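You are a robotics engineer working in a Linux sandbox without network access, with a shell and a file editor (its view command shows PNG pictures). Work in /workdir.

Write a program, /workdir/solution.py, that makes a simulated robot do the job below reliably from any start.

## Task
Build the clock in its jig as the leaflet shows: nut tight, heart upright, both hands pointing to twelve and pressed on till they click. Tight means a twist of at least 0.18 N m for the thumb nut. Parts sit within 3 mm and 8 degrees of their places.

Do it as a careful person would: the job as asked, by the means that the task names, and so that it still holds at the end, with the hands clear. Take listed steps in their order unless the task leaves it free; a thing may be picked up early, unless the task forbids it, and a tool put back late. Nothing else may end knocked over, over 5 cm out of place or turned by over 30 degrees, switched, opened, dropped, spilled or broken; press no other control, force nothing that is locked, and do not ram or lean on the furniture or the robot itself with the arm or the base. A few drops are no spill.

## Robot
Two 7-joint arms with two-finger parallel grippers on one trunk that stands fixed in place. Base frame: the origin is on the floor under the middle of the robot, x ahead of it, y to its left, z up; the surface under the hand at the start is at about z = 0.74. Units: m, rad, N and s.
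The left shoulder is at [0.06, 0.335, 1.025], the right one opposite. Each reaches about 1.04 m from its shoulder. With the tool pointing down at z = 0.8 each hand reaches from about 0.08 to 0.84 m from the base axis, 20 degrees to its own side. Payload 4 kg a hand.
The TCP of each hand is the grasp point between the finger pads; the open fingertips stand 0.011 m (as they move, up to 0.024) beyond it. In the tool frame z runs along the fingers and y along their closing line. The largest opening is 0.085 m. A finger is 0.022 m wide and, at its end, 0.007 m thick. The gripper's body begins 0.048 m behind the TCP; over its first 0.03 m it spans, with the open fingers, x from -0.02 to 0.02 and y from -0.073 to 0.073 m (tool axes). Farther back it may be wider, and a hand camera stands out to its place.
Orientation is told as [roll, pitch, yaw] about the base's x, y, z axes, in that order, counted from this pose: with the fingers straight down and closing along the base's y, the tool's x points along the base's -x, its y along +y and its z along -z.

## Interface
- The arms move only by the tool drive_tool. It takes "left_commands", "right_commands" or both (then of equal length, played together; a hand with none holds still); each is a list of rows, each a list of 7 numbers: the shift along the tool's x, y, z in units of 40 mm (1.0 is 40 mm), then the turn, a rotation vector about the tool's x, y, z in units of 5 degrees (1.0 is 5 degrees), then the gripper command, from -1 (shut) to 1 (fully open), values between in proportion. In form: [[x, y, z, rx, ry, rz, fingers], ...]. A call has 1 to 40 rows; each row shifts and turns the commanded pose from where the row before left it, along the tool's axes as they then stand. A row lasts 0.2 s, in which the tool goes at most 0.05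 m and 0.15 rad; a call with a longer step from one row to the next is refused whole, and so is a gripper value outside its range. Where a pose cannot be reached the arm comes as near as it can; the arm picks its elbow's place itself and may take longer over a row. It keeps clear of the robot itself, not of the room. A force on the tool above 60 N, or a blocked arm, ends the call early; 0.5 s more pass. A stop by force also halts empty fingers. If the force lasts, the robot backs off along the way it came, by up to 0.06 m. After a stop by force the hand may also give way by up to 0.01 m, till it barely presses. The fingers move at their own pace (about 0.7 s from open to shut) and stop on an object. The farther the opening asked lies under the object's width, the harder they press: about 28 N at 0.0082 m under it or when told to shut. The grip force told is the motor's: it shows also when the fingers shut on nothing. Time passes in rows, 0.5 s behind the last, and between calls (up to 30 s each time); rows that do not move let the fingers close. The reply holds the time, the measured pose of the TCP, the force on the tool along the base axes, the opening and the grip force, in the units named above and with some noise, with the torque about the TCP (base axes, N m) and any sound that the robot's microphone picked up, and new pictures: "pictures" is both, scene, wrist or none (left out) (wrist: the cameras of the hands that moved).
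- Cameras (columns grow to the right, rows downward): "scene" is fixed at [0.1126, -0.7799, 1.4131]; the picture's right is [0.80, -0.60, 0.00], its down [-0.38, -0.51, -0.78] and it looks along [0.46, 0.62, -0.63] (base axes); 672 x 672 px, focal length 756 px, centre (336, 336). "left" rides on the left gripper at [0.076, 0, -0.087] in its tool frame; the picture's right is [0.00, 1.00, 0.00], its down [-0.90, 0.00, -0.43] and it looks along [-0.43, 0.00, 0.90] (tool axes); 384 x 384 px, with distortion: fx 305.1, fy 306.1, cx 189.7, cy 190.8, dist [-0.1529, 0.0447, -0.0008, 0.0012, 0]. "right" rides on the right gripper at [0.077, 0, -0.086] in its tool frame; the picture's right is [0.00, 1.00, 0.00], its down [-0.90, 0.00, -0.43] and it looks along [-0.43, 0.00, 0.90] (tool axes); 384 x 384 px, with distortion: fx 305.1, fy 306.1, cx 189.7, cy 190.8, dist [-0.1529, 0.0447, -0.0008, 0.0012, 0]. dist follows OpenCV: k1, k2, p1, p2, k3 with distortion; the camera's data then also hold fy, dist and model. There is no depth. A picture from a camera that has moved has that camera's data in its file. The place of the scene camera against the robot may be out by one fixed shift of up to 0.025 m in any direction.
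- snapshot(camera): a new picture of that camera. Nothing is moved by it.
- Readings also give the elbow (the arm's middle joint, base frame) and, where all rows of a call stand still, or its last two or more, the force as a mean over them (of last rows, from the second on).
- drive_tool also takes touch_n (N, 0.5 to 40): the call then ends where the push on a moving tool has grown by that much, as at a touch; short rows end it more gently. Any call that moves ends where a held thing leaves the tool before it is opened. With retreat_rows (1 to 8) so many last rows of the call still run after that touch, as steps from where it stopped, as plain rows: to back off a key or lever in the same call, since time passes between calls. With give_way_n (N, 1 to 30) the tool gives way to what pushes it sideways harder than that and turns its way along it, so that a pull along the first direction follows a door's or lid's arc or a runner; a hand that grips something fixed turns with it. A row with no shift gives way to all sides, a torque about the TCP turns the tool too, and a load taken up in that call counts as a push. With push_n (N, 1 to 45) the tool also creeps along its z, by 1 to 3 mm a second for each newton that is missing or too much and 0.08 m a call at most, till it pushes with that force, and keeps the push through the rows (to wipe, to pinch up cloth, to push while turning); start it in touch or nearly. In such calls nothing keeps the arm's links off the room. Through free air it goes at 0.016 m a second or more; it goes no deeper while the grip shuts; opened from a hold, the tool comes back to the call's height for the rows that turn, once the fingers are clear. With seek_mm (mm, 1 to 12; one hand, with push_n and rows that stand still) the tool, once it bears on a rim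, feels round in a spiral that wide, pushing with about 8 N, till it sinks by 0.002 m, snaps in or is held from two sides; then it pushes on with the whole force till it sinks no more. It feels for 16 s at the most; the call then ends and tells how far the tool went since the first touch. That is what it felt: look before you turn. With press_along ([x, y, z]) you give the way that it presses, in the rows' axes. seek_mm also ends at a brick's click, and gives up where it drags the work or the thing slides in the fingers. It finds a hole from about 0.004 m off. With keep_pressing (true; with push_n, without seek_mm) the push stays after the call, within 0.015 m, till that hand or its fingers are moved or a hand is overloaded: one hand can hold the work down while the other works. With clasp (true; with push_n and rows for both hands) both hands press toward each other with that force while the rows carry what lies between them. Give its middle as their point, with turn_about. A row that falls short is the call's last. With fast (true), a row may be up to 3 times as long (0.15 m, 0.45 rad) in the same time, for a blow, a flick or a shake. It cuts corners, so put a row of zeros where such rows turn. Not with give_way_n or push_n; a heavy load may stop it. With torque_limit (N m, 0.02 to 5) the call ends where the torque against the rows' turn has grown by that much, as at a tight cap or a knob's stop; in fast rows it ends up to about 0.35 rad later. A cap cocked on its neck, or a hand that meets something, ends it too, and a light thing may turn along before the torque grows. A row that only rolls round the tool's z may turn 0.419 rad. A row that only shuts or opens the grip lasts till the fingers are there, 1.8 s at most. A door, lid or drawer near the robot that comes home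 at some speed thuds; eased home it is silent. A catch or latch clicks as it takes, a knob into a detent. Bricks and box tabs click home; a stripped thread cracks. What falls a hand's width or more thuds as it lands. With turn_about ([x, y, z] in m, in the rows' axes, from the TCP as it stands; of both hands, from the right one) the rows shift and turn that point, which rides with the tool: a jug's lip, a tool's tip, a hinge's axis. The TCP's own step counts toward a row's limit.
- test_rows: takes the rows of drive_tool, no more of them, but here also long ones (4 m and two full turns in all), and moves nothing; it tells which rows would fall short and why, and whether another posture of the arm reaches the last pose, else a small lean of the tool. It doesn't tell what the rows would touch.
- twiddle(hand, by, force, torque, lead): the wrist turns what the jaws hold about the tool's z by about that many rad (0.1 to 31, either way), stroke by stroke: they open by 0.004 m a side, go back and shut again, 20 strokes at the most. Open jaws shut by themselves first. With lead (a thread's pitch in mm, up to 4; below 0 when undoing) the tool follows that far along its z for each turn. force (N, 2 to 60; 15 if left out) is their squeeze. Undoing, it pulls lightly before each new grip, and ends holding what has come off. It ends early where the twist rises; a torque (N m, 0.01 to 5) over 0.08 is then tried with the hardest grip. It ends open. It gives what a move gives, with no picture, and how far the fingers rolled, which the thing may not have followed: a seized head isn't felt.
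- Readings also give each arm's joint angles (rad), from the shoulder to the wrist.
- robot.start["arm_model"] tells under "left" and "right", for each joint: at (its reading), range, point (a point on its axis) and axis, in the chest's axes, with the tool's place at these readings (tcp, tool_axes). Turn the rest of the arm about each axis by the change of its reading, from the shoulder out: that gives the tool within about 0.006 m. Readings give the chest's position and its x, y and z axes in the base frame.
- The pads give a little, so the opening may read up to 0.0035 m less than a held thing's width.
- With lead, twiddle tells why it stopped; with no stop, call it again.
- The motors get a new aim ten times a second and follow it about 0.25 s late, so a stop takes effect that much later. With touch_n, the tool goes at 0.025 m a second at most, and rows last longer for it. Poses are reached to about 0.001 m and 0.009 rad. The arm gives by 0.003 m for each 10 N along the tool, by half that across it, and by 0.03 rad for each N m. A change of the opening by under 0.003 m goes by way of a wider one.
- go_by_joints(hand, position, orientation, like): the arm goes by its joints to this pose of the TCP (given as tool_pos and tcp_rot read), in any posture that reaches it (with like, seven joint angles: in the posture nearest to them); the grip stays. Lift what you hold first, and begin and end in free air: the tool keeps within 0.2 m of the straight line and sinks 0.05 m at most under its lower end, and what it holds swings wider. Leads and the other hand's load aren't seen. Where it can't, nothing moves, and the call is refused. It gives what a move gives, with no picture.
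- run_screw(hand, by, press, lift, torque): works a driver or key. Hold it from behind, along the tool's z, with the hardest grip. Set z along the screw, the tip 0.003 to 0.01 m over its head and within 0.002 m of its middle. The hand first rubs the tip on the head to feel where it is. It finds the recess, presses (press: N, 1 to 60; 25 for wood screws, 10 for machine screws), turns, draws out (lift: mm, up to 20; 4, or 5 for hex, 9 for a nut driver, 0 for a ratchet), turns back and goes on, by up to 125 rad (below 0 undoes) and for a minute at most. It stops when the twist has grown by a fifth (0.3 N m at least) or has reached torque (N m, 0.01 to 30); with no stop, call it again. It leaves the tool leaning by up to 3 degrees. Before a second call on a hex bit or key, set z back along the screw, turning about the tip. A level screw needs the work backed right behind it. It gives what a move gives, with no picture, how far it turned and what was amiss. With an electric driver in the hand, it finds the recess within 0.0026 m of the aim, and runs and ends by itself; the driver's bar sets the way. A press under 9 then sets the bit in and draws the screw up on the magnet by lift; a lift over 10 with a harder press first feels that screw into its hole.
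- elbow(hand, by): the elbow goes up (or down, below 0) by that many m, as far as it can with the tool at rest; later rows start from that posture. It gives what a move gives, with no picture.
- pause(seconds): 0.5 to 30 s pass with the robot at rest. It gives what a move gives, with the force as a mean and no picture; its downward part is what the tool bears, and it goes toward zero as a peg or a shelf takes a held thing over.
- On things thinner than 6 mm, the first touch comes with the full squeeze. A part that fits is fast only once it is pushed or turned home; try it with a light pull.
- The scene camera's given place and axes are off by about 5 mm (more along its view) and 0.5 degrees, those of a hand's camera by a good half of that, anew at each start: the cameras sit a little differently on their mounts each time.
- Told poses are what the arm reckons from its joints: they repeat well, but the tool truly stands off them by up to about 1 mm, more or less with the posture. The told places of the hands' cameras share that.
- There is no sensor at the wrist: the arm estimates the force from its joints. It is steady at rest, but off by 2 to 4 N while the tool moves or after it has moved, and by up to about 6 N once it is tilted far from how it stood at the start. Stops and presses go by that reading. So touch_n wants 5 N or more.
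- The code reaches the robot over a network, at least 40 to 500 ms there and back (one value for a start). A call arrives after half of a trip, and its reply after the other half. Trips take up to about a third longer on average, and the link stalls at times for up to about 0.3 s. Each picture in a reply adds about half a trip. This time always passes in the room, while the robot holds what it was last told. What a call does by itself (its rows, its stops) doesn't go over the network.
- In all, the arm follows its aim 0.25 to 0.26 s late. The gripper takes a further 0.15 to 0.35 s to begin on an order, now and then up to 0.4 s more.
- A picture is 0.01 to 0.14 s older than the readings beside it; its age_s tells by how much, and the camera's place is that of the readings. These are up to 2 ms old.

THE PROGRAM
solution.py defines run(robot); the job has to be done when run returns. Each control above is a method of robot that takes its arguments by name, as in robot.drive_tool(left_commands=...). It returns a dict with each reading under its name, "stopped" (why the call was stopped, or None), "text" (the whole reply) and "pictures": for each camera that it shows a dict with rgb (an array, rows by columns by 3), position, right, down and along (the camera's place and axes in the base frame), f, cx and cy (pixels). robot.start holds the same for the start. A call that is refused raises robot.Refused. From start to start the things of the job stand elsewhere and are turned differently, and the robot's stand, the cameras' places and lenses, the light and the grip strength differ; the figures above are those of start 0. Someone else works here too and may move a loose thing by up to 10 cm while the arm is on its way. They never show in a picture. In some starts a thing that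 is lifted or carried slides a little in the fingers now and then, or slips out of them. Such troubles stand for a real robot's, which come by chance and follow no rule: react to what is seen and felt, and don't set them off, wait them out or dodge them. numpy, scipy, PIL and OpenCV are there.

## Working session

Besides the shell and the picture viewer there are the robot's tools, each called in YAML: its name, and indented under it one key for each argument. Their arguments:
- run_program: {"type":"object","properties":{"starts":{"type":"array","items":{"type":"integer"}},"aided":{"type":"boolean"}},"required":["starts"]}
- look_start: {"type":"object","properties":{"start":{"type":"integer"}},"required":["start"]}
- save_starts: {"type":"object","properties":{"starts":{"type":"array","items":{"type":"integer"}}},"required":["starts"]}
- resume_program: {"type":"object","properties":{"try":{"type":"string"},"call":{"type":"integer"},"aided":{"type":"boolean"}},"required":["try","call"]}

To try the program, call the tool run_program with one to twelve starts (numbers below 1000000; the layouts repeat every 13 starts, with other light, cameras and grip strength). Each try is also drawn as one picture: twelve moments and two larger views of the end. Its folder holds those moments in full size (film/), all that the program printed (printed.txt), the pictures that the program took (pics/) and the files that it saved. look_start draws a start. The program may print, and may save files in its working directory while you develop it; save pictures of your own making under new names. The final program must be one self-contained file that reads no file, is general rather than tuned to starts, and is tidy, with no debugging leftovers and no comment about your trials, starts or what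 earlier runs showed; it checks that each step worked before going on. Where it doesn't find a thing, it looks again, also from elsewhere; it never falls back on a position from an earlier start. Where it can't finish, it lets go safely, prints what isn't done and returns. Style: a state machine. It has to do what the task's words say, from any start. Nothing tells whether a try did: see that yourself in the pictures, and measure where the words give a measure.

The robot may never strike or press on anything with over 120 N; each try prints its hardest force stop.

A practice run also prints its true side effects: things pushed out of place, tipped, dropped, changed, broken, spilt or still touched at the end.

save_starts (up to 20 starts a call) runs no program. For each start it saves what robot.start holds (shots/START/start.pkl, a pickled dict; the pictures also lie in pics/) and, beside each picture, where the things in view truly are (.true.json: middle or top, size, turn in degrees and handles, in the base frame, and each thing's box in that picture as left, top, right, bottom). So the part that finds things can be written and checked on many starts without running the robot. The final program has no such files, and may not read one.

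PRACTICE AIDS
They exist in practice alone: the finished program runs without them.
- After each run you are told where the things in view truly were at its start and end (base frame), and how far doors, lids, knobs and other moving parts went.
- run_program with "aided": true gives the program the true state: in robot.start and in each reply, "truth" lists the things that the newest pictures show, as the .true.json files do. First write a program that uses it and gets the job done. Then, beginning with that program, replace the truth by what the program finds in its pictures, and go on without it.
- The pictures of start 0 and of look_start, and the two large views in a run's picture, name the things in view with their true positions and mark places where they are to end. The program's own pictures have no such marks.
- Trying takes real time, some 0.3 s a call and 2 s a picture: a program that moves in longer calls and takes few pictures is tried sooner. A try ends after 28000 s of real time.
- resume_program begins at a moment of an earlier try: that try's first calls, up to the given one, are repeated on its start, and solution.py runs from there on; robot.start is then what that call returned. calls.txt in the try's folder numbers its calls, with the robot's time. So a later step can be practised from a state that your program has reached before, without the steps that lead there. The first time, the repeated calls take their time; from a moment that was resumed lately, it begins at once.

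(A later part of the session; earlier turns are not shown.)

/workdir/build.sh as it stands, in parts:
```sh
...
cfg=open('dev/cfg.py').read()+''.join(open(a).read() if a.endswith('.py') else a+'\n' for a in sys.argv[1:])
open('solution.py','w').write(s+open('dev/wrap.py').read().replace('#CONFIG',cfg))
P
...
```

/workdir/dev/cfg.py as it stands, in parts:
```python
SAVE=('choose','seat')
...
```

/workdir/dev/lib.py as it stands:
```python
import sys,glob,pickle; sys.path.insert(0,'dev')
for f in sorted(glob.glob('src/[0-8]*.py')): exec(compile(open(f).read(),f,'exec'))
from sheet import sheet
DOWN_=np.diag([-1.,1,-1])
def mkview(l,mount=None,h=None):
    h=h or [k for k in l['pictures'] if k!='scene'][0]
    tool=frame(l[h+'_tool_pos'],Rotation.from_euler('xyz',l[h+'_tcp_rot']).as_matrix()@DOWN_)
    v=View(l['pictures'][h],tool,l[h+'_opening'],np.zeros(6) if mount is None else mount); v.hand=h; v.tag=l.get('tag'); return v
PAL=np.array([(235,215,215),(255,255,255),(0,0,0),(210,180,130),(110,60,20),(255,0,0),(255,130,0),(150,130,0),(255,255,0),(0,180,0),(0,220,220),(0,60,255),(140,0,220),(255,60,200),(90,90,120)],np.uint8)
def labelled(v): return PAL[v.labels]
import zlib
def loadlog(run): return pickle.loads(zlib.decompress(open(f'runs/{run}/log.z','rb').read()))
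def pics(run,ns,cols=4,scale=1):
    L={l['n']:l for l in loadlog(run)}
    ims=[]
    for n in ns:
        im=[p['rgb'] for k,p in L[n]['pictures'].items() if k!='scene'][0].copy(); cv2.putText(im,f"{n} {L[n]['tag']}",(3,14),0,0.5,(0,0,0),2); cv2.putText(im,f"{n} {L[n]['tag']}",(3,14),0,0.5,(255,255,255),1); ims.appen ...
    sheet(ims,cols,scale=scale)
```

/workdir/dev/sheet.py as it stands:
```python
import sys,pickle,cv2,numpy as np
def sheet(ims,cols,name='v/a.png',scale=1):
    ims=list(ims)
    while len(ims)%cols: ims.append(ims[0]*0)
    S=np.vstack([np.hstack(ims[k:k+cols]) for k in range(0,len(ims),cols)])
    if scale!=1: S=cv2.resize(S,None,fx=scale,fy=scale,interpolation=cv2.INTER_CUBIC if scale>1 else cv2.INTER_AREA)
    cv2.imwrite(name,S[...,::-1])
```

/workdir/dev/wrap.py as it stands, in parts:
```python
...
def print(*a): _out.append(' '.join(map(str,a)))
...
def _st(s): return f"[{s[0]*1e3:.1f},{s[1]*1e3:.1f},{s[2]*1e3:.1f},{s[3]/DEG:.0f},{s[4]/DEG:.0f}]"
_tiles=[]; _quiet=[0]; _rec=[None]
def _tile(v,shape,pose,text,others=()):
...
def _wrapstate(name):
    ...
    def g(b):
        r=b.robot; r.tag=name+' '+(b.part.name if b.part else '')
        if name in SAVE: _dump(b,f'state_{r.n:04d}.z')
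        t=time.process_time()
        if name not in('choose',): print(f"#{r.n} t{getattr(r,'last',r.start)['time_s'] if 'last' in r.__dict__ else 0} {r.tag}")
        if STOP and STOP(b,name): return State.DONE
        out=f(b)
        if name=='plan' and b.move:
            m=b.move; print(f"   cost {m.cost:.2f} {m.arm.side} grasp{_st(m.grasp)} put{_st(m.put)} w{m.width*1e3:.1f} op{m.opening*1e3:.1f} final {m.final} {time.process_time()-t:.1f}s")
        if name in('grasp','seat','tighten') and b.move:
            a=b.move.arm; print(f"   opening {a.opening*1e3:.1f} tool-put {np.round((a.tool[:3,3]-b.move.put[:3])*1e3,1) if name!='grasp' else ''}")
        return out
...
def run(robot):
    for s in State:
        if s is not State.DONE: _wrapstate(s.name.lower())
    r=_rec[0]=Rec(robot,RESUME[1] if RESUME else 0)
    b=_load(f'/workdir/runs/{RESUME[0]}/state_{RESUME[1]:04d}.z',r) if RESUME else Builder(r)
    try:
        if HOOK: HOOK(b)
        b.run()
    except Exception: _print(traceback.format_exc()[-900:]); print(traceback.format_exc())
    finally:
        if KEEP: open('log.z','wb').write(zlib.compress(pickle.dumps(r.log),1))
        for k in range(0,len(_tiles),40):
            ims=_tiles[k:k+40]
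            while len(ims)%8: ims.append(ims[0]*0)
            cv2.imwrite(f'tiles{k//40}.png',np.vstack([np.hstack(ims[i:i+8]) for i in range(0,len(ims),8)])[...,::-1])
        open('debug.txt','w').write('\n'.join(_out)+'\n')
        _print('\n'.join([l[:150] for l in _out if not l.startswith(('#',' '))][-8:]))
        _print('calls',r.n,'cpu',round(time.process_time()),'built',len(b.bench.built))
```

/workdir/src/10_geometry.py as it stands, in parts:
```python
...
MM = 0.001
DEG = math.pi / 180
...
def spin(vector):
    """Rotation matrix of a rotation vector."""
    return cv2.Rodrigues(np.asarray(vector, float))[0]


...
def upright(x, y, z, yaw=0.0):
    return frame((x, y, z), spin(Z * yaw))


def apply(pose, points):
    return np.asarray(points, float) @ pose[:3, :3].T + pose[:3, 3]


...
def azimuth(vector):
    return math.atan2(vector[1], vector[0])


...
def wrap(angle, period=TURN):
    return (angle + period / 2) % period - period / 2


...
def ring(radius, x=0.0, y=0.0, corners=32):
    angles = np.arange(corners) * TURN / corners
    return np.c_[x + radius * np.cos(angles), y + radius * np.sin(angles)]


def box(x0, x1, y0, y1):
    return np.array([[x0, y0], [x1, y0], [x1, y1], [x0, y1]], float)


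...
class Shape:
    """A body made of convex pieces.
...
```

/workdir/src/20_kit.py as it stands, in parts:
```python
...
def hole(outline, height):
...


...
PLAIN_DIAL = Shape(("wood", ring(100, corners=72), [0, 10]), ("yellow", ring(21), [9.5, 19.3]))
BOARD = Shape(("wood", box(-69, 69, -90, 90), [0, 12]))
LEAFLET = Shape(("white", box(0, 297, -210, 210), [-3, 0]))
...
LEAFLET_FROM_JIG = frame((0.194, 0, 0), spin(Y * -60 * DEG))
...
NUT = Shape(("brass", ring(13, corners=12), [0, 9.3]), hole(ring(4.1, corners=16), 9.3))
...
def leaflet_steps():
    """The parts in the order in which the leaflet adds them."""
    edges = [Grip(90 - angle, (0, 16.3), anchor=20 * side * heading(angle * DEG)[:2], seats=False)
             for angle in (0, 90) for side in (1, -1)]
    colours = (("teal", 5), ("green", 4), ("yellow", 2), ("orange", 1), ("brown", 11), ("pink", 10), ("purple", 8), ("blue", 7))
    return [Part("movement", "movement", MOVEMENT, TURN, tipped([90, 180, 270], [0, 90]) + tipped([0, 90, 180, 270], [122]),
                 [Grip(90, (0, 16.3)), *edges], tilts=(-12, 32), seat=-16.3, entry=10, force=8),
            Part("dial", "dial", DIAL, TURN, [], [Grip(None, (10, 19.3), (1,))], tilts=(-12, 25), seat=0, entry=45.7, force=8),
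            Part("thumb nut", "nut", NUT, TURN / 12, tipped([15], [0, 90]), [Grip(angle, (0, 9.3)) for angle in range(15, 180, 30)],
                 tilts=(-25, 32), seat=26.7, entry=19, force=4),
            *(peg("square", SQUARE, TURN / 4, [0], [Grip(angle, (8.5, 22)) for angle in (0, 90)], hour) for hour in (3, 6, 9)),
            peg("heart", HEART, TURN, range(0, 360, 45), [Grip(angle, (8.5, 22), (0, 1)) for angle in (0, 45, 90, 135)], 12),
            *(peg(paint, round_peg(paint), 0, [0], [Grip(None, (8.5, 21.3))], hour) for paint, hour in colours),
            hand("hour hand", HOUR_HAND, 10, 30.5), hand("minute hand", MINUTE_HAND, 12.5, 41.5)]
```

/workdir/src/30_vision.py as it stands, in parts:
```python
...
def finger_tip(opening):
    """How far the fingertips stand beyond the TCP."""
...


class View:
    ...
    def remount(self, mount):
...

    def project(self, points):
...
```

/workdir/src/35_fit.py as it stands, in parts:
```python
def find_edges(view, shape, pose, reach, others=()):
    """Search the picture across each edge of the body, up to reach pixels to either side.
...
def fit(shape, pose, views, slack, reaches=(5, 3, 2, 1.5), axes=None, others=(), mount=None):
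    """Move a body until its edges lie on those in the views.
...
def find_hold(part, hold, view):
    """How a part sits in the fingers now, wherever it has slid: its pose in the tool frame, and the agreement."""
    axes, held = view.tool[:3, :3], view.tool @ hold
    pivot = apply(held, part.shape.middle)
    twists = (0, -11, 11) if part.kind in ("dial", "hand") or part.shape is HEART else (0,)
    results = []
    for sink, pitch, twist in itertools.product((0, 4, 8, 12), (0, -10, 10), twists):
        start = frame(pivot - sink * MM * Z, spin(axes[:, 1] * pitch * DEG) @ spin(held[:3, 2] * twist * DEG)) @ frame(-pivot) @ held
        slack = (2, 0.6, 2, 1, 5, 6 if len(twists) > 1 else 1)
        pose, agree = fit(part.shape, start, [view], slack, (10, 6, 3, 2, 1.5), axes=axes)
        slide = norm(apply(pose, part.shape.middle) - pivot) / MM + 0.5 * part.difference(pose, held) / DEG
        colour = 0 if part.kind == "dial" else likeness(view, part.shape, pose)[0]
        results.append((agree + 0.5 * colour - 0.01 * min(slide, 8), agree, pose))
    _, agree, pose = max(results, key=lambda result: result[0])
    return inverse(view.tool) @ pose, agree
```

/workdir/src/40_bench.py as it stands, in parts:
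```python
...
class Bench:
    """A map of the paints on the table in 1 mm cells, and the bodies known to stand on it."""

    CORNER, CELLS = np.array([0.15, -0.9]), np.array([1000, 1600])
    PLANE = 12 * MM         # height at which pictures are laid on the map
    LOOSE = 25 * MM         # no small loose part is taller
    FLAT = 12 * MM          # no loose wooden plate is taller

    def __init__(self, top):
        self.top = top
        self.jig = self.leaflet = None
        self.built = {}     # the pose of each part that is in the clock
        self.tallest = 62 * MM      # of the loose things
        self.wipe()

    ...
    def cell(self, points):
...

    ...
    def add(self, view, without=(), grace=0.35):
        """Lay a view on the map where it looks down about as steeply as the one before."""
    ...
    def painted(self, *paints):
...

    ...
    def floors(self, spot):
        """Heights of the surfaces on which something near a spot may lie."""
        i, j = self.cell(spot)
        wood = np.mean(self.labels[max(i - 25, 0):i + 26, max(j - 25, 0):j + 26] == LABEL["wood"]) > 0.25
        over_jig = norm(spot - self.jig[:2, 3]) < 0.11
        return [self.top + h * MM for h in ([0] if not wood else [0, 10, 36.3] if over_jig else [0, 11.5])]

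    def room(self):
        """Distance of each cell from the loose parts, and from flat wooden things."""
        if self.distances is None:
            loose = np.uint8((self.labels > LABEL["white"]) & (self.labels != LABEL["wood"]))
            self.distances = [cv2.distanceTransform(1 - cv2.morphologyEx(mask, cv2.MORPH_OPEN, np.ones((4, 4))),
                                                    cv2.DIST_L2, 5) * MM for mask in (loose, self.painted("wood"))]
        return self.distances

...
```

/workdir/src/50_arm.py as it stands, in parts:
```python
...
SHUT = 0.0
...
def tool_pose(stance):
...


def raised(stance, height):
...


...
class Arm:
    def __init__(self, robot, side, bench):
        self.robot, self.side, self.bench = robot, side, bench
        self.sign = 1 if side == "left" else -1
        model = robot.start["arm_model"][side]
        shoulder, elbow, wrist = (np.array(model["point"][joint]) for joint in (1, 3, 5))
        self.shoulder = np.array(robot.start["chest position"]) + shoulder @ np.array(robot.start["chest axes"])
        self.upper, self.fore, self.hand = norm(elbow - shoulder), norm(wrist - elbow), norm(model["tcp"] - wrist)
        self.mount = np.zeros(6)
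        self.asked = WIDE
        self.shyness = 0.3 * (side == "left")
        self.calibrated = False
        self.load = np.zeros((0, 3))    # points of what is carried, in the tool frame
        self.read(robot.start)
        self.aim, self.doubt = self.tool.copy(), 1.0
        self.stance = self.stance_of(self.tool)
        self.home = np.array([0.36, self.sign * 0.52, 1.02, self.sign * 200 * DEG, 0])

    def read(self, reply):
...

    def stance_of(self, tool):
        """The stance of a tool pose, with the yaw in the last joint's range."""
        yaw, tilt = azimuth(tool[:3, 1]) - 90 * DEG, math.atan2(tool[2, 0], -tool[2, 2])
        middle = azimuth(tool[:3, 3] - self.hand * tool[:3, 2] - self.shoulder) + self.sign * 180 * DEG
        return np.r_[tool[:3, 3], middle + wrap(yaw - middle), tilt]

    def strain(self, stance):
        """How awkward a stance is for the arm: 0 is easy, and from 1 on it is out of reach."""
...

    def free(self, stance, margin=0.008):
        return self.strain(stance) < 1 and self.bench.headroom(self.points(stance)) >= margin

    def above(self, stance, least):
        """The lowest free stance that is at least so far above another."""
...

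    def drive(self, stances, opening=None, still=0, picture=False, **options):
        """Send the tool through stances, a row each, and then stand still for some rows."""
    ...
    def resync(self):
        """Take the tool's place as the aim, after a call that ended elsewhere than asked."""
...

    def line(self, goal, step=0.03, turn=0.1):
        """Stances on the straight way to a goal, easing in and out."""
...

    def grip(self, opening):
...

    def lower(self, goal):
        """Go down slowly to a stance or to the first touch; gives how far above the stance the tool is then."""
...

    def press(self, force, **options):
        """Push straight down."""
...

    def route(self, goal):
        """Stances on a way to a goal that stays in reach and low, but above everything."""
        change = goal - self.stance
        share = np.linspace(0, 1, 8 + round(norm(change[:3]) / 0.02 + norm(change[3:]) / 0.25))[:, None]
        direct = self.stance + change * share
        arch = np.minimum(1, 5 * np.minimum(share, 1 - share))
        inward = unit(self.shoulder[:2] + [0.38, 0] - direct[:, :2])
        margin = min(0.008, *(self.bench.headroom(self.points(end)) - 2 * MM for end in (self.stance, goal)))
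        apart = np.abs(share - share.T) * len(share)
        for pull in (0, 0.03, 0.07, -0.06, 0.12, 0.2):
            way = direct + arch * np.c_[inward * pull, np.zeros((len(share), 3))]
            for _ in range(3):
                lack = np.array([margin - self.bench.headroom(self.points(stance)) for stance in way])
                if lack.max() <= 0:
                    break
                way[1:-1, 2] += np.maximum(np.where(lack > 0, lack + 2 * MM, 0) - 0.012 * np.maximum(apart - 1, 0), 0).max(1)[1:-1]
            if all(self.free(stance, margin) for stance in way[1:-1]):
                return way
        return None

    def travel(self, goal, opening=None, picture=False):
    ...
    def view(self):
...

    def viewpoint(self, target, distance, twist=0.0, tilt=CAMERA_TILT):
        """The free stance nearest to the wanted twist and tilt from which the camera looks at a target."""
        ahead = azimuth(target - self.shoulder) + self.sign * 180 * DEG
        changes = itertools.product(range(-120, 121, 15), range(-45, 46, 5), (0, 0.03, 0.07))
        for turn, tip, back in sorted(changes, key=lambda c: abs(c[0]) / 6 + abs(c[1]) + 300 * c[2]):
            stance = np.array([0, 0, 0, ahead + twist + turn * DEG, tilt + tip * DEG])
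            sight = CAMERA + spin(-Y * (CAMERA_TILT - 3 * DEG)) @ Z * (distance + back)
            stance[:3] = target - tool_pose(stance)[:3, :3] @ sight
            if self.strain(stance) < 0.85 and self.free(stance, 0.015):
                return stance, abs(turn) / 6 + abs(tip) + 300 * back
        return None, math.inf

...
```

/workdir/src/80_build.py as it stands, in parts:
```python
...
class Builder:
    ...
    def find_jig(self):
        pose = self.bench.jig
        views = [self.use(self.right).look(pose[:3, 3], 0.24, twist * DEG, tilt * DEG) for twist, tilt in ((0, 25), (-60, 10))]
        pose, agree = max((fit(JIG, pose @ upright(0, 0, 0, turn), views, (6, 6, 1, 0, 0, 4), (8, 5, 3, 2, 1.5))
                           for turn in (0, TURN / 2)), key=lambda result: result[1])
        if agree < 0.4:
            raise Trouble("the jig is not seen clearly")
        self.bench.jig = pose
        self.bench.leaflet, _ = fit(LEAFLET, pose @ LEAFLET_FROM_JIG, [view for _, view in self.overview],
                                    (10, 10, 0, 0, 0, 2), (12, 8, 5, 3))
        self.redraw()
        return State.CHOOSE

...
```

```bash
cd /workdir; for r in $(ls runs | tail -2); do echo $r; cat runs/$r/debug.txt | cut -c1-330; done
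```

```text
010_start1
#0 t0 survey 
#10 t35.4 calibrate 
   #15 fit BOARD (631.0,149.6,738.3 yaw-0.7 lean0.0) ag 0.75 d[-1.  -0.4 -1.7] w[0.  0.  1.3] mount[ 0.3 -2.9 12.6 -4.2 -5.5  4.4]
   #20 fit PLAIN_DIAL (580.7,-522.3,740.2 yaw0.0 lean0.0) ag 1.00 d[ 0.7 -4.3  0.2] w[0. 0. 0.] mount[ 1.5 -1.9 -6.8  0.5 -4.5  8.1]
   #20 fit DIAL (580.7,-522.3,740.2 yaw-36.6 lean0.0) ag 1.00 d[-0. -0. -0.] w[ 0.   0.  -0.6] mount[ 1.7 -1.6 -6.8  1.6 -5.1  9.2]
#20 t78.4 find_jig 
   #22 fit JIG (613.8,-179.3,740.2 yaw-0.8 lean0.0) ag 0.87 d[ 1.8 -1.3  0.2] w[0.  0.  1.2]
   #22 fit JIG (613.8,-179.3,740.2 yaw179.2 lean0.0) ag 0.83 d[ 1.8 -1.3  0.2] w[0.  0.  1.2]
   #22 fit LEAFLET (798.9,-168.8,740.2 yaw0.1 lean60.0) ag 0.48 d[-8.9 13.1  0. ] w[ 0.  -0.   0.9]
#22 t85.5 locate movement
   #24 search movement (392.4,47.0,740.3 yaw-72.8 lean0.0) iou 0.89 ag 0.88 paint black 2.8s
#24 t93.2 plan movement
   cost 0.34 right grasp[392.4,47.0,762.2,-253,0] put[613.8,-179.3,772.0,-181,-0] w56.0 op65.0 final True 0.1s
#24 t93.2 grasp movement
   #25 fit MOVEMENT (392.3,47.5,740.5 yaw-72.8 lean0.0) ag 0.88 d[-0.   0.5  0.2] w[-0.   0.  -0.1]
   opening 55.9 tool-put 
#28 t109.4 align movement
   #29 hold d[-0.7 -0.1  0.1] w[-0.5  1.   0.3] lean 1 ag 0.65 0.5s truth-fit [1.3 0.3 0.5] tilt 0 yaw 1
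   #29 fit JIG (613.9,-179.7,740.3 yaw-0.8 lean0.0) ag 0.78 d[ 0.1 -0.4  0.1] w[ 0.  0. -0.]
#30 t116.0 seat movement
   #31 t119.3 drive_tool {'touch_n': 6} [ 615.7 -180.3  781.8] F [-1.0, -0.7, 1.5] op 0.0559 stopped in row 10 (right): TOUCH
   #32 t137.1 drive_tool {'push_n': 10, 'seek_mm': 4} [ 614.9 -179.3  773.1] F [1.9, -1.2, 8.8] op 0.0559 the right tool went since the first touch: [-0.0004, 0.0005, -0.0004]
   #34 t140.0 drive_tool {'push_n': 8} [ 614.9 -179.3  773.1] F [0.7, -0.6, 7.5] op 0.0559 
   opening 55.9 tool-put [-0.9  0.5  0. ]
#34 t140.0 check movement
   #38 fit MOVEMENT (613.8,-179.4,751.1 yaw-1.6 lean0.0) ag 0.86 d[-0.  -0.1  0.9] w[ 0.   0.  -0.9]
#38 t149.8 locate dial
   #40 fit PLAIN_DIAL (581.0,-521.9,740.0 yaw0.0 lean0.0) ag 1.00 d[1.  0.1 0. ] w[0. 0. 0.]
   #40 fit DIAL (581.0,-522.0,739.9 yaw-36.6 lean0.0) ag 1.00 d[-0.  -0.  -0.1] w[0.  0.  0.4]
#40 t156.3 plan dial
   cost 0.04 right grasp[581.0,-522.0,774.1,-195,0] put[613.8,-179.4,800.7,-159,0] w42.0 op51.0 final True 0.2s
#40 t156.3 grasp dial
   #41 fit DIAL (580.7,-522.2,740.0 yaw-36.7 lean0.0) ag 0.97 d[-0.2 -0.2  0.1] w[ 0.  0. -0.]
   opening 37.6 tool-put 
#44 t165.2 align dial
   #45 hold d[-0.1 -0.1 -0.1] w[-0.   1.1  1.3] lean 1 ag 0.84 1.1s truth-fit [0.6 1.1 0.2] tilt 1 yaw 0
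#46 t172.7 seat dial
   #47 t176.0 drive_tool {'touch_n': 6} [ 613.9 -179.4  829.1] F [-1.4, 1.0, -0.5] op 0.0376 stopped in row 10 (right): TOUCH
   #48 t195.0 drive_tool {'push_n': 10, 'seek_mm': 4} [ 612.2 -179.8  799.5] F [2.8, -1.0, 5.2] op 0.0376 the right tool went since the first touch: [-0.0012, 0.0002, -0.0006]
   #50 t197.9 drive_tool {'push_n': 8} [ 612.  -180.   799.4] F [4.0, -0.4, 5.7] op 0.0376 
   opening 37.6 tool-put [-1.  -0.1 -1.1]
#50 t197.9 check dial
   #54 fit DIAL (612.8,-179.3,765.8 yaw-0.6 lean0.0) ag 0.87 d[-0.9  0.1 -0.7] w[0.  0.  0.3]
#54 t207.9 locate thumb nut
   #56 search thumb nut (751.0,-278.0,740.4 yaw6.5 lean0.0) iou 0.83 ag 0.99 paint brass 0.3s
#56 t213.9 plan thumb nut
   cost 0.17 right grasp[751.0,-278.0,765.9,-219,0] put[612.8,-179.3,818.1,-166,0] w25.1 op34.1 final True 0.1s
#56 t213.9 grasp thumb nut
   #57 fit NUT (750.8,-277.4,740.4 yaw7.0 lean0.0) ag 0.97 d[-0.3  0.6  0.1] w[-0.  -0.   0.5]
   opening 23.1 tool-put 
#60 t223.8 align thumb nut
   #61 hold d[ 0.2  0.1 -0. ] w[ 0.1 -0.6 -0.5] lean 1 ag 0.88 0.3s truth-fit [0.9 0.8 0.1] tilt 0 yaw 8
   #61 fit DIAL (613.3,-179.8,766.3 yaw-0.6 lean0.0) ag 0.99 d[ 0.5 -0.6  0.5] w[ 0.  0. -0.]
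#62 t228.9 seat thumb nut
   #64 t233.9 drive_tool {'push_n': 4} [ 611.7 -180.   816.1] F [-0.9, -0.5, 5.5] op 0.0231 
   opening 23.1 tool-put [-0.3  0.1 -1.9]
#64 t233.9 check thumb nut
   #66 fit NUT (613.0,-179.6,791.7 yaw3.5 lean0.0) ag 0.86 d[ 0.1 -0.4 -0.8] w[0.  0.  4.1]
#66 t238.6 tighten thumb nut
   #69 t293.2 twiddle {'hand': 'right', 'by': 12, 'force': 15, 'torque': 0.25} [ 614.2 -179.6  809.7] F [-0.3, -0.4, 1.2] op 0.0376 fingers rolled: 12.008 | strokes: 5
   #70 fit NUT (612.9,-179.7,790.4 yaw7.5 lean0.0) ag 0.92 d[ 0.1 -0.4  1.6] w[0.  0.  8.1]
   #71 t363.6 twiddle {'hand': 'right', 'by': 12, 'force': 15, 'torque': 0.25} [ 614.3 -180.   809.3] F [-0.3, -1.7, 1.3] op 0.0372 fingers rolled: 12.008 | strokes: 7
   #72 fit NUT (613.6,-180.0,788.2 yaw1.0 lean0.0) ag 0.86 d[ 0.7 -0.7 -0.7] w[0.  0.  1.5]
   #73 t423.6 twiddle {'hand': 'right', 'by': 12, 'force': 15, 'torque': 0.25} [ 614.7 -179.9  809.5] F [-0.6, 0.9, 1.9] op 0.0381 fingers rolled: 12.008 | strokes: 5
   #74 fit NUT (613.5,-179.9,786.3 yaw4.9 lean0.0) ag 0.80 d[ 0.7 -0.7 -2.5] w[0.  0.  5.4]
   opening 31.3 tool-put [ 3.   0.9 31.5]
#76 t428.9 locate square peg at 3
   #78 search square peg at 3 (412.3,-44.7,739.9 yaw70.1 lean0.0) iou 0.88 ag 0.94 paint black 0.5s
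#78 t436.6 plan square peg at 3
   cost 0.02 right grasp[412.3,-44.7,774.2,-110,0] put[612.0,-259.3,801.6,-181,0] w17.8 op26.8 final True 0.1s
#78 t436.6 grasp square peg at 3
   #79 fit SQUARE (412.3,-44.7,739.9 yaw70.1 lean0.0) ag 0.00 d[0. 0. 0.] w[0. 0. 0.]
the square peg at 3 is no longer where it was
   opening 27.2 tool-put 
#79 t439.8 locate square peg at 3
   #82 search square peg at 3 (621.1,-43.6,741.1 yaw44.7 lean0.0) iou 0.89 ag 0.84 paint black 0.5s
#82 t448.0 plan square peg at 3
   cost 0.01 right grasp[621.1,-43.6,775.3,-135,0] put[612.0,-259.3,801.6,-181,0] w17.8 op26.8 final True 0.1s
#82 t448.0 grasp square peg at 3
   #83 fit SQUARE (620.9,-43.6,741.0 yaw44.5 lean0.0) ag 0.90 d[-0.2  0.  -0.1] w[ 0.   0.  -0.2]
   opening 18.0 tool-put 
#86 t458.1 align square peg at 3
   #87 hold d[-2.5  0.1  2.5] w[-0.4  1.5  0.9] lean 1 ag 1.00 0.2s truth-fit [ 2.2  0.5 -1.7] tilt 1 yaw 1
   #87 fit DIAL (614.3,-179.1,766.2 yaw-0.6 lean0.0) ag 0.88 d[1.5 0.2 0.3] w[ 0.   0.  -0.1]
#88 t463.4 seat square peg at 3
   #89 t467.5 drive_tool {'touch_n': 6} [ 616.3 -259.1  809.2] F [-2.0, -0.9, 2.2] op 0.018 stopped in row 14 (right): TOUCH
   #90 t472.1 drive_tool {'push_n': 10, 'seek_mm': 4} [ 612.6 -260.3  801.4] F [0.4, -0.3, 2.8] op 0.018 the right tool went since the first touch: [-0.0036, -0.001, -0.0075] | stopped in row 4 (right): it sank and bears again, or is held from two sides
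   #92 t475.0 drive_tool {'push_n': 10} [ 612.8 -260.4  801.1] F [-1.1, -0.1, 10.0] op 0.018 
   opening 18.0 tool-put [-3.1 -1.5 -2.8]
#92 t475.0 check square peg at 3
   #94 fit SQUARE (612.0,-260.1,766.6 yaw-1.1 lean0.0) ag 1.00 d[-0.  -0.8 -0.7] w[ 0.   0.  -0.5]
#94 t479.6 locate square peg at 6
010_start3
#0 t0 survey 
SURVEY: the right arm finds no way
#0 t0 recover 
Traceback (most recent call last):
  File "solution.py", line 1621, in run
    b.run()
    ~~~~~^^
  File "solution.py", line 1247, in run
    self.state = getattr(self, self.state.name.lower())()
                 ~~~~~~~~~~~~~~~~~~~~~~~~~~~~~~~~~~~~~~^^
  File "solution.py", line 1607, in g
    out=f(b)
  File "solution.py", line 1482, in recover
    arm = self.move.arm
          ^^^^^^^^^^^^^
AttributeError: 'NoneType' object has no attribute 'arm'
```

```bash
cd /workdir; python3 - <<'E'
exec(open('dev/lib.py').read())
for run in ('008_start0','010_start1'):
    L=loadlog(run); seen=set()
    for l in L:
        T=l['truth']['things'] if isinstance(l['truth'],dict) else l['truth']
        for t in T:
            if t['name'] not in seen and not any(k in t['name'] for k in ('clock','round','square','nut')):
                seen.add(t['name']); print(run,l['n'],t)
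E
ls -la --time-style=full-iso runs/010_start1 runs/010_start3 | cut -c25-; ls -la --time-style=full-iso runs/010_start1/pics | sed -n '4p;50p;$p'
```

```text
008_start0 2 {'name': 'heart peg', 'centre': [0.72, -0.066, 0.751], 'size': [0.024, 0.021, 0.022], 'yaw': 53.0, 'tilt': 0, 'foot_top_z': [0.74, 0.762]}
008_start0 2 {'name': 'hour hand', 'centre': [0.862, 0.073, 0.745], 'size': [0.016, 0.054, 0.01], 'yaw': -119.0, 'tilt': 0, 'foot_top_z': [0.74, 0.75]}
010_start1 2 {'name': 'heart peg', 'centre': [0.425, 0.17, 0.751], 'size': [0.024, 0.021, 0.022], 'yaw': -103.0, 'tilt': 0, 'foot_top_z': [0.74, 0.762]}
010_start1 2 {'name': 'hour hand', 'centre': [0.69, -0.069, 0.745], 'size': [0.016, 0.054, 0.01], 'yaw': 91.0, 'tilt': 0, 'foot_top_z': [0.74, 0.75]}


t     4096 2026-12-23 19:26:09.979762104 +0000 .
t     4096 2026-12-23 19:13:52.847731013 +0000 ..
t     2025 1970-01-01 00:00:00.000000000 +0000 calls.txt
t     6756 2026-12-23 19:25:36.343760686 +0000 debug.txt
t     4096 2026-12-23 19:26:09.923762102 +0000 film
t  1146011 1970-01-01 00:00:00.000000000 +0000 film.png
t 16009490 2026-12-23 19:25:36.235760681 +0000 log.z
t     4096 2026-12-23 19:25:35.152884628 +0000 pics
t       70 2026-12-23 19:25:36.343760686 +0000 printed.txt
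t    82733 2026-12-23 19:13:52.846310619 +0000 solution.py
t  8021443 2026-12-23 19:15:28.775735059 +0000 state_0022.z
t  8802763 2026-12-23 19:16:04.179736553 +0000 state_0030.z
t  9131258 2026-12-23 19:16:51.087738531 +0000 state_0038.z
t  8828659 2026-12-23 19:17:25.195739970 +0000 state_0046.z
t  9157226 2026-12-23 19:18:25.783742525 +0000 state_0054.z
t  8845906 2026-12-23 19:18:55.083743761 +0000 state_0062.z
t  9182721 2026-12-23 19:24:18.123757386 +0000 state_0076.z
t  8932607 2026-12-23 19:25:01.095759199 +0000 state_0088.z
t  9258213 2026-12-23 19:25:35.647760656 +0000 state_0094.z
t  1893532 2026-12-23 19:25:36.339760685 +0000 tiles0.png



t   4096 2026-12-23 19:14:02.271731411 +0000 .
t   4096 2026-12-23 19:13:52.847731013 +0000 ..
t    520 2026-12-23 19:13:54.734893260 +0000 debug.txt
t   4096 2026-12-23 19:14:02.243731410 +0000 film
t 692254 1970-01-01 00:00:00.000000000 +0000 film.png
t     13 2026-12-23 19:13:54.734795000 +0000 log.z
t   4096 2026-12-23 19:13:53.517534809 +0000 pics
t    664 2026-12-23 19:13:54.734893260 +0000 printed.txt
t  82733 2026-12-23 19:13:52.853871265 +0000 solution.py
-rw-r--r-- 1 agent agent    274 1970-01-01 00:00:00.000000000 +0000 000_left.json
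-rw-r--r-- 1 agent agent    281 1970-01-01 00:00:00.000000000 +0000 039_right.json
-rw-r--r-- 1 agent agent 238798 1970-01-01 00:00:00.000000000 +0000 125_right.png
```

View /workdir/runs/010_start1/tiles0.png

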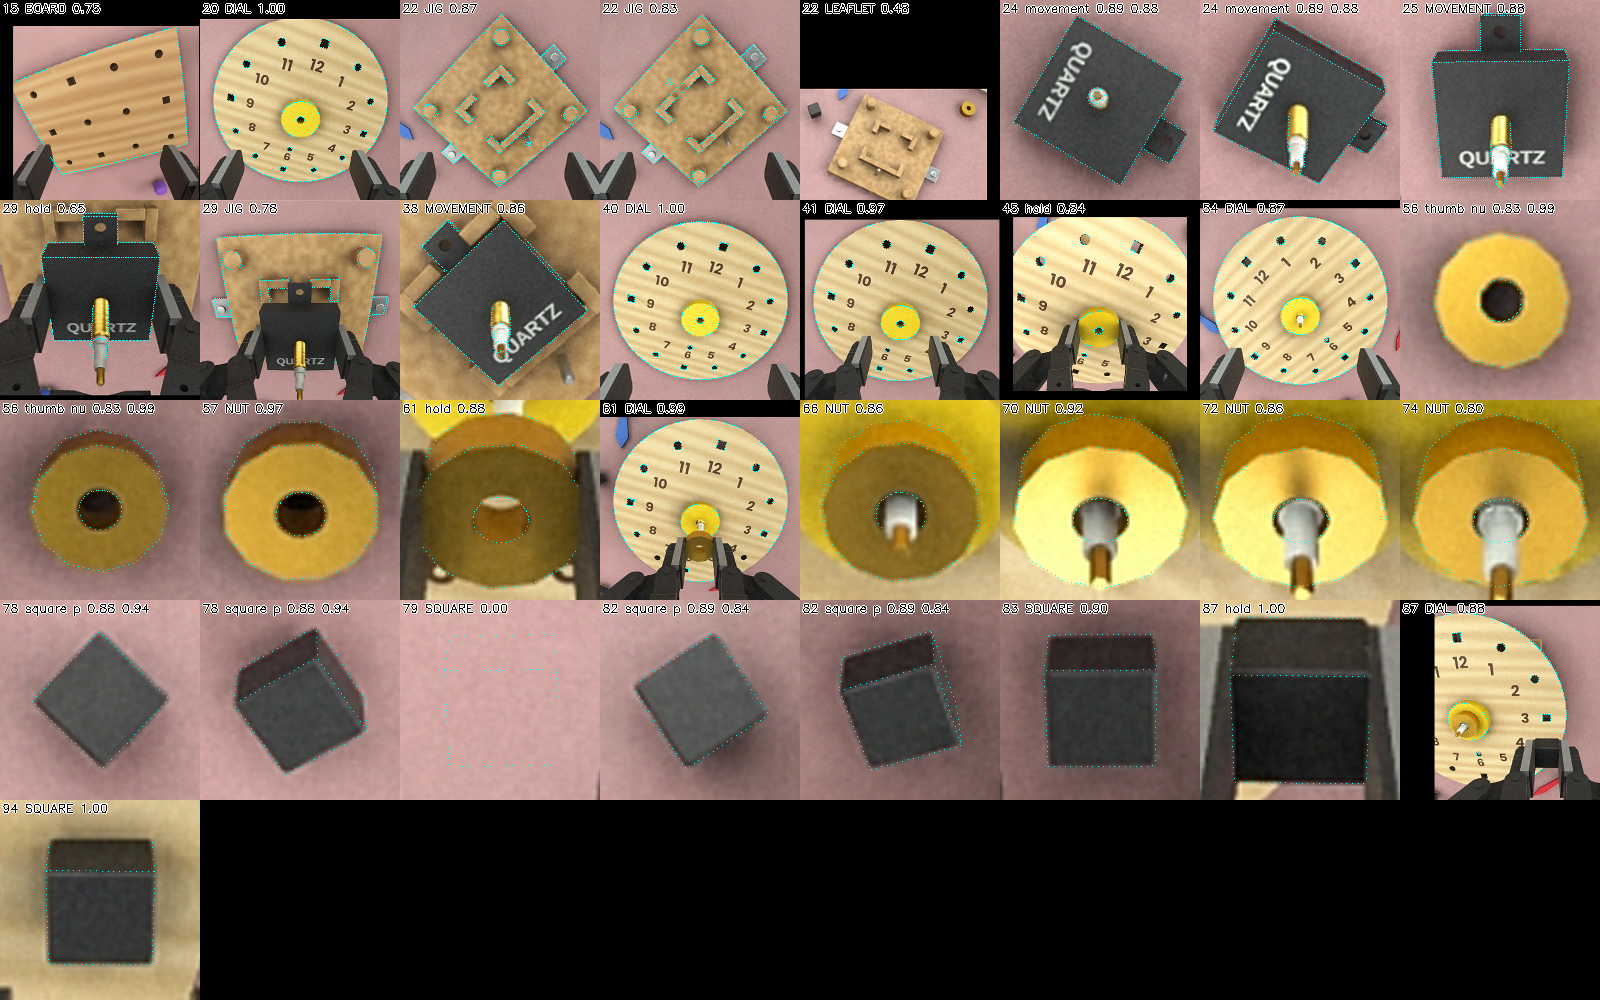

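```bash
cd /workdir; cat > dev/m4.py <<'E'
exec(open('dev/lib.py').read())
from scipy.optimize import least_squares
D=[]
for run,mr,b0,m0 in (('008_start0',[-2.2,3.9,-4.6,-4.3,1.5,5.8],[630,151.4,0],[-1.4,.8,8.4,-2.3,-4.1,-1.5]),('010_start1',[1.7,-1.6,-6.8,1.6,-5.1,9.2],[631,149.6,-.7],[.3,-2.9,12.6,-4.2,-5.5,4.4])):
    L=loadlog(run)
    vs=[mkview(l,np.array(m0)*1e-3) for l in L if l['n']<=15 and 'left' in l['pictures']]
    D.append((vs,np.r_[m0,b0]))
x=np.r_[138,180,12,D[0][1],D[1][1]].astype(float)
def shape(x): return Shape(('wood',box(-x[0]/2,x[0]/2,-x[1]/2,x[1]/2),[0,x[2]]))
for it,reach in enumerate((5,4,3,2,2,2)):
    F=[]; sh=shape(x); x0=x.copy()
    for k,(vs,_) in enumerate(D):
        p=x[3+9*k:12+9*k]
        for v in vs:
            v.remount(p[:6]*1e-3); F.append((k,v,find_edges(v,sh,upright(p[6]*1e-3,p[7]*1e-3,.74,p[8]*DEG),reach)))
    def res(x):
        out=[]
        for k,v,(loc,n,px,w) in F:
            if not len(loc): continue
            p=x[3+9*k:12+9*k]; v.remount(p[:6]*1e-3)
            out.append(((v.project(apply(upright(p[6]*1e-3,p[7]*1e-3,.74,p[8]*DEG),loc*x[:3]/x0[:3]))-px)*n).sum(1)*np.sqrt(w))
        out+=[x[3:9]/5,x[12:18]/5]
        return np.concatenate(out)
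    r=least_squares(res,x,loss='cauchy',f_scale=0.6); x=r.x
    print(np.round(x,1),np.round(np.median(np.abs(r.fun)),2))
# rectified top
ims=[]
for k,(vs,_) in enumerate(D):
    p=x[3+9*k:12+9*k]; v=vs[4]; v.remount(p[:6]*1e-3)
    g=np.stack(np.meshgrid(np.arange(-80,80,.25),np.arange(-100,100,.25),indexing='ij'),-1)
    P=apply(upright(p[6]*1e-3,p[7]*1e-3,.74,p[8]*DEG),np.dstack([g,np.full(g.shape[:2],x[2])])*1e-3)
    uv=np.float32(v.project(P)); im=cv2.remap(v.rgb,uv[...,0],uv[...,1],cv2.INTER_CUBIC).clip(0,255).astype(np.uint8); ims.append(im)
    n,lab,st,c=cv2.connectedComponentsWithStats(np.uint8(im[...,0]<110))
    print([(round(c[i][1]/4-80,1),round(c[i][0]/4-100,1),round(st[i,4]/16)) for i in range(1,n) if 400<st[i,4]<1500])
sheet(ims,2,scale=.6)
E
python3 dev/m4.py 2>&1 | sed 's/np.float64//g'
```

```text
[ 1.404e+02  1.805e+02  1.320e+01 -1.700e+00  4.000e-01  8.000e+00
 -4.300e+00 -3.000e+00 -6.000e-01  6.291e+02  1.515e+02  0.000e+00
 -1.600e+00 -6.000e-01  8.900e+00  1.600e+00  4.200e+00 -5.200e+00
  6.303e+02  1.495e+02  0.000e+00] 0.14
[ 1.404e+02  1.805e+02  1.320e+01 -1.700e+00  4.000e-01  8.000e+00
 -4.300e+00 -3.000e+00 -6.000e-01  6.291e+02  1.515e+02  0.000e+00
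 -1.600e+00 -6.000e-01  8.900e+00  1.600e+00  4.100e+00 -5.200e+00
  6.303e+02  1.495e+02  0.000e+00] 0.13
[ 1.404e+02  1.805e+02  1.330e+01 -1.700e+00  4.000e-01  7.900e+00
 -4.100e+00 -3.000e+00 -8.000e-01  6.291e+02  1.515e+02  0.000e+00
 -1.600e+00 -5.000e-01  8.800e+00  1.700e+00  4.100e+00 -5.200e+00
  6.303e+02  1.495e+02  0.000e+00] 0.13
[ 1.405e+02  1.806e+02  1.350e+01 -1.600e+00  5.000e-01  7.700e+00
 -3.900e+00 -3.100e+00 -8.000e-01  6.291e+02  1.515e+02  0.000e+00
 -1.500e+00 -4.000e-01  8.600e+00  2.200e+00  3.900e+00 -5.500e+00
  6.303e+02  1.495e+02  1.000e-01] 0.13
[ 1.405e+02  1.806e+02  1.350e+01 -1.600e+00  5.000e-01  7.700e+00
 -3.800e+00 -3.100e+00 -8.000e-01  6.291e+02  1.515e+02  0.000e+00
 -1.500e+00 -4.000e-01  8.600e+00  2.200e+00  3.900e+00 -5.500e+00
  6.303e+02  1.495e+02  1.000e-01] 0.12
[ 1.405e+02  1.806e+02  1.350e+01 -1.600e+00  5.000e-01  7.600e+00
 -3.800e+00 -3.100e+00 -8.000e-01  6.291e+02  1.515e+02  0.000e+00
 -1.500e+00 -4.000e-01  8.500e+00  2.200e+00  3.900e+00 -5.500e+00
  6.303e+02  1.495e+02  1.000e-01] 0.12
[((-77.3), (-71.1), 56), ((-50.4), (-69.1), 41), ((-50.2), (-23.0), 41), ((-50.2), (23.0), 53), ((-50.1), (69.1), 41), ((-0.2), (-69.2), 54), ((-0.1), (-23.1), 41), ((-0.1), (23.0), 42), ((-0.2), (69.0), 53), ((50.0), (-69.2), 42), ((50.0), (-23.1), 42), ((50.1), (23.0), 53), ((50.0), (69.1), 38)]
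[((-77.4), (-69.6), 55), ((-50.0), (-23.2), 43), ((-49.9), (22.8), 56), ((-50.0), (-69.4), 43), ((-49.8), (69.0), 42), ((-31.5), (98.4), 73), ((0.2), (-69.5), 56), ((0.2), (-23.2), 42), ((0.2), (22.8), 42), ((0.3), (68.9), 54), ((50.4), (-69.5), 43), ((50.5), (-23.3), 44), ((50.6), (22.8), 54), ((50.5), (69.0), 41)]
```

View /workdir/v/a.png

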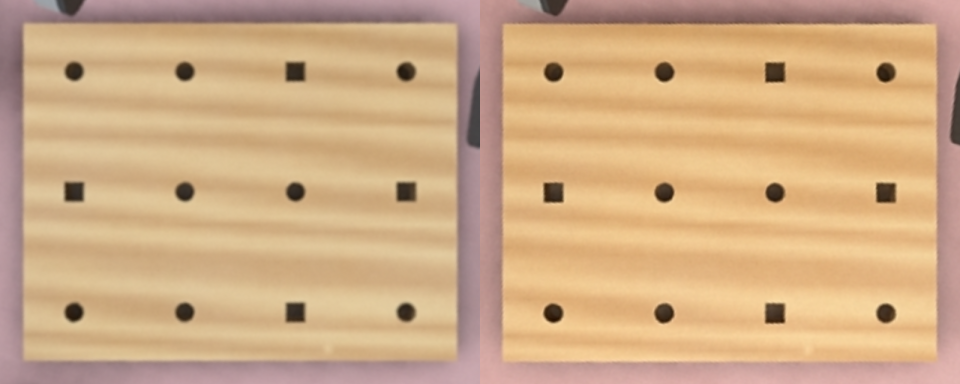

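```bash
cd /workdir; python3 - <<'E'
def sub(p,*pairs):
    s=open(p).read()
    for a,b in pairs:
        assert a in s,(p,a)
        s=s.replace(a,b)
    open(p,'w').write(s)
sub('src/20_kit.py',('BOARD = Shape(("wood", box(-69, 69, -90, 90), [0, 12]))','''BOARD = Shape(("wood", box(-70, 70, -90, 90), [0, 14]),
              *(hole(ring(3.9, x, y, 16), 14) for x in (-50, 0, 50) for y in (-69, -23, 23, 69)))'''),
 ('seat=26.7, entry=19,','seat=25.3, entry=20.4,'))
sub('src/40_bench.py',('FLAT = 12 * MM ','FLAT = 14 * MM '),('[0, 11.5]','[0, 14]'),
('''            self.distances = [cv2.distanceTransform(1 - cv2.morphologyEx(mask, cv2.MORPH_OPEN, np.ones((4, 4))),
                                                    cv2.DIST_L2, 5) * MM for mask in (loose, self.painted("wood"))]''',
'''            flat = cv2.circle(self.painted("wood"), tuple(map(int, self.cell(self.jig[:2, 3])))[::-1], 125, 0, -1)
            self.distances = [cv2.distanceTransform(1 - cv2.morphologyEx(mask, cv2.MORPH_OPEN, np.ones((4, 4))),
                                                    cv2.DIST_L2, 5) * MM for mask in (loose, flat)]'''))
sub('src/35_fit.py',('''        slack = (2, 0.6, 2, 1, 5, 6 if len(twists) > 1 else 1)
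        pose, agree = fit(part.shape, start, [view], slack, (10, 6, 3, 2, 1.5), axes=axes)''','''        slack = (1 if part.shape.radius > 0.04 else 0.1, 0.6, 3, 1, 5, 6 if len(twists) > 1 else 1)
        pose, agree = fit(part.shape, start, [view], slack, (10, 6, 3, 2, 1.5), axes=axes)'''),
('''    axes, held = view.tool[:3, :3], view.tool @ hold
''','''    axes, held = spin(Z * (azimuth(view.tool[:3, 1]) - 90 * DEG)), view.tool @ hold
'''))
sub('src/50_arm.py',('''        self.stance = self.stance_of(self.tool)
''','''        self.stance = self.stance_of(self.tool, -self.sign * robot.start[side + "_joint angles"][6])
'''),('def stance_of(self, tool):','def stance_of(self, tool, twist=0.0):'),
('''"""The stance of a tool pose, with the yaw in the last joint's range."""''','''"""The stance of a tool pose, with the last joint within half a turn of a twist."""'''),
('self.shoulder) + self.sign * 180 * DEG\n        return np.r_','self.shoulder) + self.sign * 180 * DEG + twist\n        return np.r_'),
('''            if all(self.free(stance, margin) for stance in way[1:-1]):''','''            if all(self.free(stance, margin, most) for stance in way[1:-1]):'''),
('''        apart = np.abs(share''','''        most = max(1, self.strain(self.stance) + 0.05)
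        apart = np.abs(share'''),
('''    def free(self, stance, margin=0.008):
        return self.strain(stance) < 1 and''','''    def free(self, stance, margin, most):
        return self.strain(stance) < most and'''),
('if self.strain(stance) < 0.85 and self.free(stance, 0.015):','if self.free(stance, 0.015, 0.85):'))
sub('src/80_build.py',('''        self.bench.leaflet, _ = fit(LEAFLET, pose @ LEAFLET_FROM_JIG, [view for _, view in self.overview],
                                    (10, 10, 0, 0, 0, 2), (12, 8, 5, 3))''','''        self.bench.leaflet, _ = max((fit(LEAFLET, pose @ upright(0, aside * MM, 0) @ LEAFLET_FROM_JIG,
                                         [view for _, view in self.overview], (10, 10, 0, 0, 0, 2), (14, 10, 6, 3))
                                     for aside in (-30, -15, 0, 15, 30)), key=lambda result: result[1])'''),
('''        for _ in range(3):
            if arm.lower(np.r_[arm.stance[:2], put[2] - 3 * MM, put[3:]]) < 6 * MM:
                break
            arm.press(10, seek_mm=4)
        arm.press(part.force)
''','''        arm.lower(raised(put, -3 * MM))
        for _ in range(6):
            before = arm.tool[2, 3]
            arm.press(8)
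            if arm.tool[2, 3] - put[2] < 3 * MM:
                break
            if before - arm.tool[2, 3] < 2 * MM:
                arm.press(10, seek_mm=4)
        if part.force > 8:
            arm.press(part.force)
'''))
sub('dev/wrap.py',('''t{getattr(r,'last',r.start)['time_s'] if 'last' in r.__dict__ else 0} {r.tag}")''','''t{r.last['time_s'] if 'last' in r.__dict__ else 0} {r.tag} ({time.time()-_t0:.0f})")'''),
("_tiles=[];","_t0=time.time(); _tiles=[];"),
("        if name in SAVE:","        open('debug.txt','w').write('\\n'.join(_out)+'\\n')\n        if name in SAVE:"))
E
cat > dev/x2.py <<'E'
RESUME=('010_start1',76)
def HOOK(b):
    arm=b.right; dial=b.bench.built[b.dial]
    stance = arm.stance_of(tool_pose([*apply(dial, [0, 0, 19.3 * MM + finger_tip(0.025) + 3 * MM]), math.pi, 0]))
    arm.travel(arm.above(stance, 0.03), 0.036); arm.lower(stance)
    for k in range(2):
        o=b.robot.twiddle(hand='right',by=10,force=15,torque=0.25,lead=1.0); arm.read(o); arm.resync(); print(o['text']); print({k:v for k,v in o.items() if k not in('text','truth')})
    arm.grip(SHUT)
    for lim in (0.15,0.22):
        s=arm.stance.copy(); 
        arm.drive([s+np.array([0,0,0,-0.015*k,0]) for k in range(1,20)],torque_limit=lim); print('turned',(arm.stance-s)[3],arm.reply['right_wrist_torque'])
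        arm.grip(0.036); arm.drive(arm.line(s)); arm.grip(SHUT)
    arm.grip(0.036); arm.drive(arm.line(arm.above(arm.stance,0.04)),still=1,picture=True)
    fit(NUT, dial @ upright(0, 0, 20 * MM), [arm.view()], (0.5, 0.5, 5, 0, 0, 10), (10, 6, 3, 2))
    b.steps=b.steps[:3]+b.steps[-2:]
E
./build.sh dev/x2.py
```

```text
1655 solution.py
```

resume_program:
  try: "010_start1"
  call: 76
  aided: true

```text
start 1: the program ran to its end; ended at 618 s after 62 calls; force stops 0; side effects: none; picture: runs/011_start1/film.png
truly, at the start (base frame, m): clock movement middle [0.396, 0.039, 0.771], turned -162.0 degrees; clock dial middle [0.581, -0.523, 0.749], turned -126.0 degrees; round peg middle [0.438, -0.117, 0.752], turned 81.0 degrees; heart peg middle [0.425, 0.17, 0.751], turned -103.0 degrees; round peg middle [0.485, 0.036, 0.752], turned -142.0 degrees; round peg middle [0.795, 0.297, 0.752], turned -87.0 degrees; square peg middle [0.413, -0.045, 0.751], turned 161.0 degrees; round peg middle [0.677, 0.003, 0.752], turned -74.0 degrees; round peg middle [0.555, 0.314, 0.752], turned -133.0 degrees; square peg middle [0.532, -0.007, 0.751], turned 30.0 degrees; round peg middle [0.744, -0.03, 0.752], turned 47.0 degrees; square peg middle [0.622, -0.044, 0.751], turned 46.0 degrees; round peg middle [0.802, 0.096, 0.752], turned 103.0 degrees; round peg middle [0.485, 0.106, 0.752], turned -70.0 degrees; thumb nut middle [0.751, -0.278, 0.744], turned 159.0 degrees; hour hand middle [0.69, -0.069, 0.745], turned 91.0 degrees
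truly, at the end (base frame, m): clock dial middle [0.614, -0.18, 0.775], turned -89.0 degrees; round peg middle [0.438, -0.117, 0.752], turned 81.0 degrees; heart peg middle [0.425, 0.17, 0.751], turned -103.0 degrees; round peg middle [0.485, 0.036, 0.752], turned -142.0 degrees; square peg middle [0.413, -0.045, 0.751], turned 161.0 degrees; square peg middle [0.532, -0.007, 0.751], turned 30.0 degrees; round peg middle [0.485, 0.106, 0.752], turned -70.0 degrees; minute hand middle [0.644, -0.18, 0.812], turned -89.0 degrees
time_s: 452.2
left_tool_pos: [0.3597, 0.5196, 1.0197]
left_tcp_rot: [0.0, -0.002, -2.792]
left_wrist_force: [-1.5, 1.0, 0.4]
left_mean force: [-1.38, 
{'stopped': 'the twist at the wrist rose to the torque asked for', 'time_s': 452.2, 'left_tool_pos': [0.3597, 0.5196, 1.0197], 'left_tcp_rot': [0.0, -
time_s: 464.3
left_tool_pos: [0.3597, 0.5196, 1.0197]
left_tcp_rot: [0.0, -0.002, -2.792]
left_wrist_force: [-0.9, 0.6, 0.8]
left_mean force: [-0.92, 
{'stopped': 'the twist at the wrist rose to the torque asked for', 'time_s': 464.3, 'left_tool_pos': [0.3597, 0.5196, 1.0197], 'left_tcp_rot': [0.0, -
turned -0.004000000000000448 [0.09, 0.07, 0.03]
turned 0.0 [0.01, 0.22, 0.11]
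the hour hand is no longer where it was
calls 138 cpu 12 built 5
```

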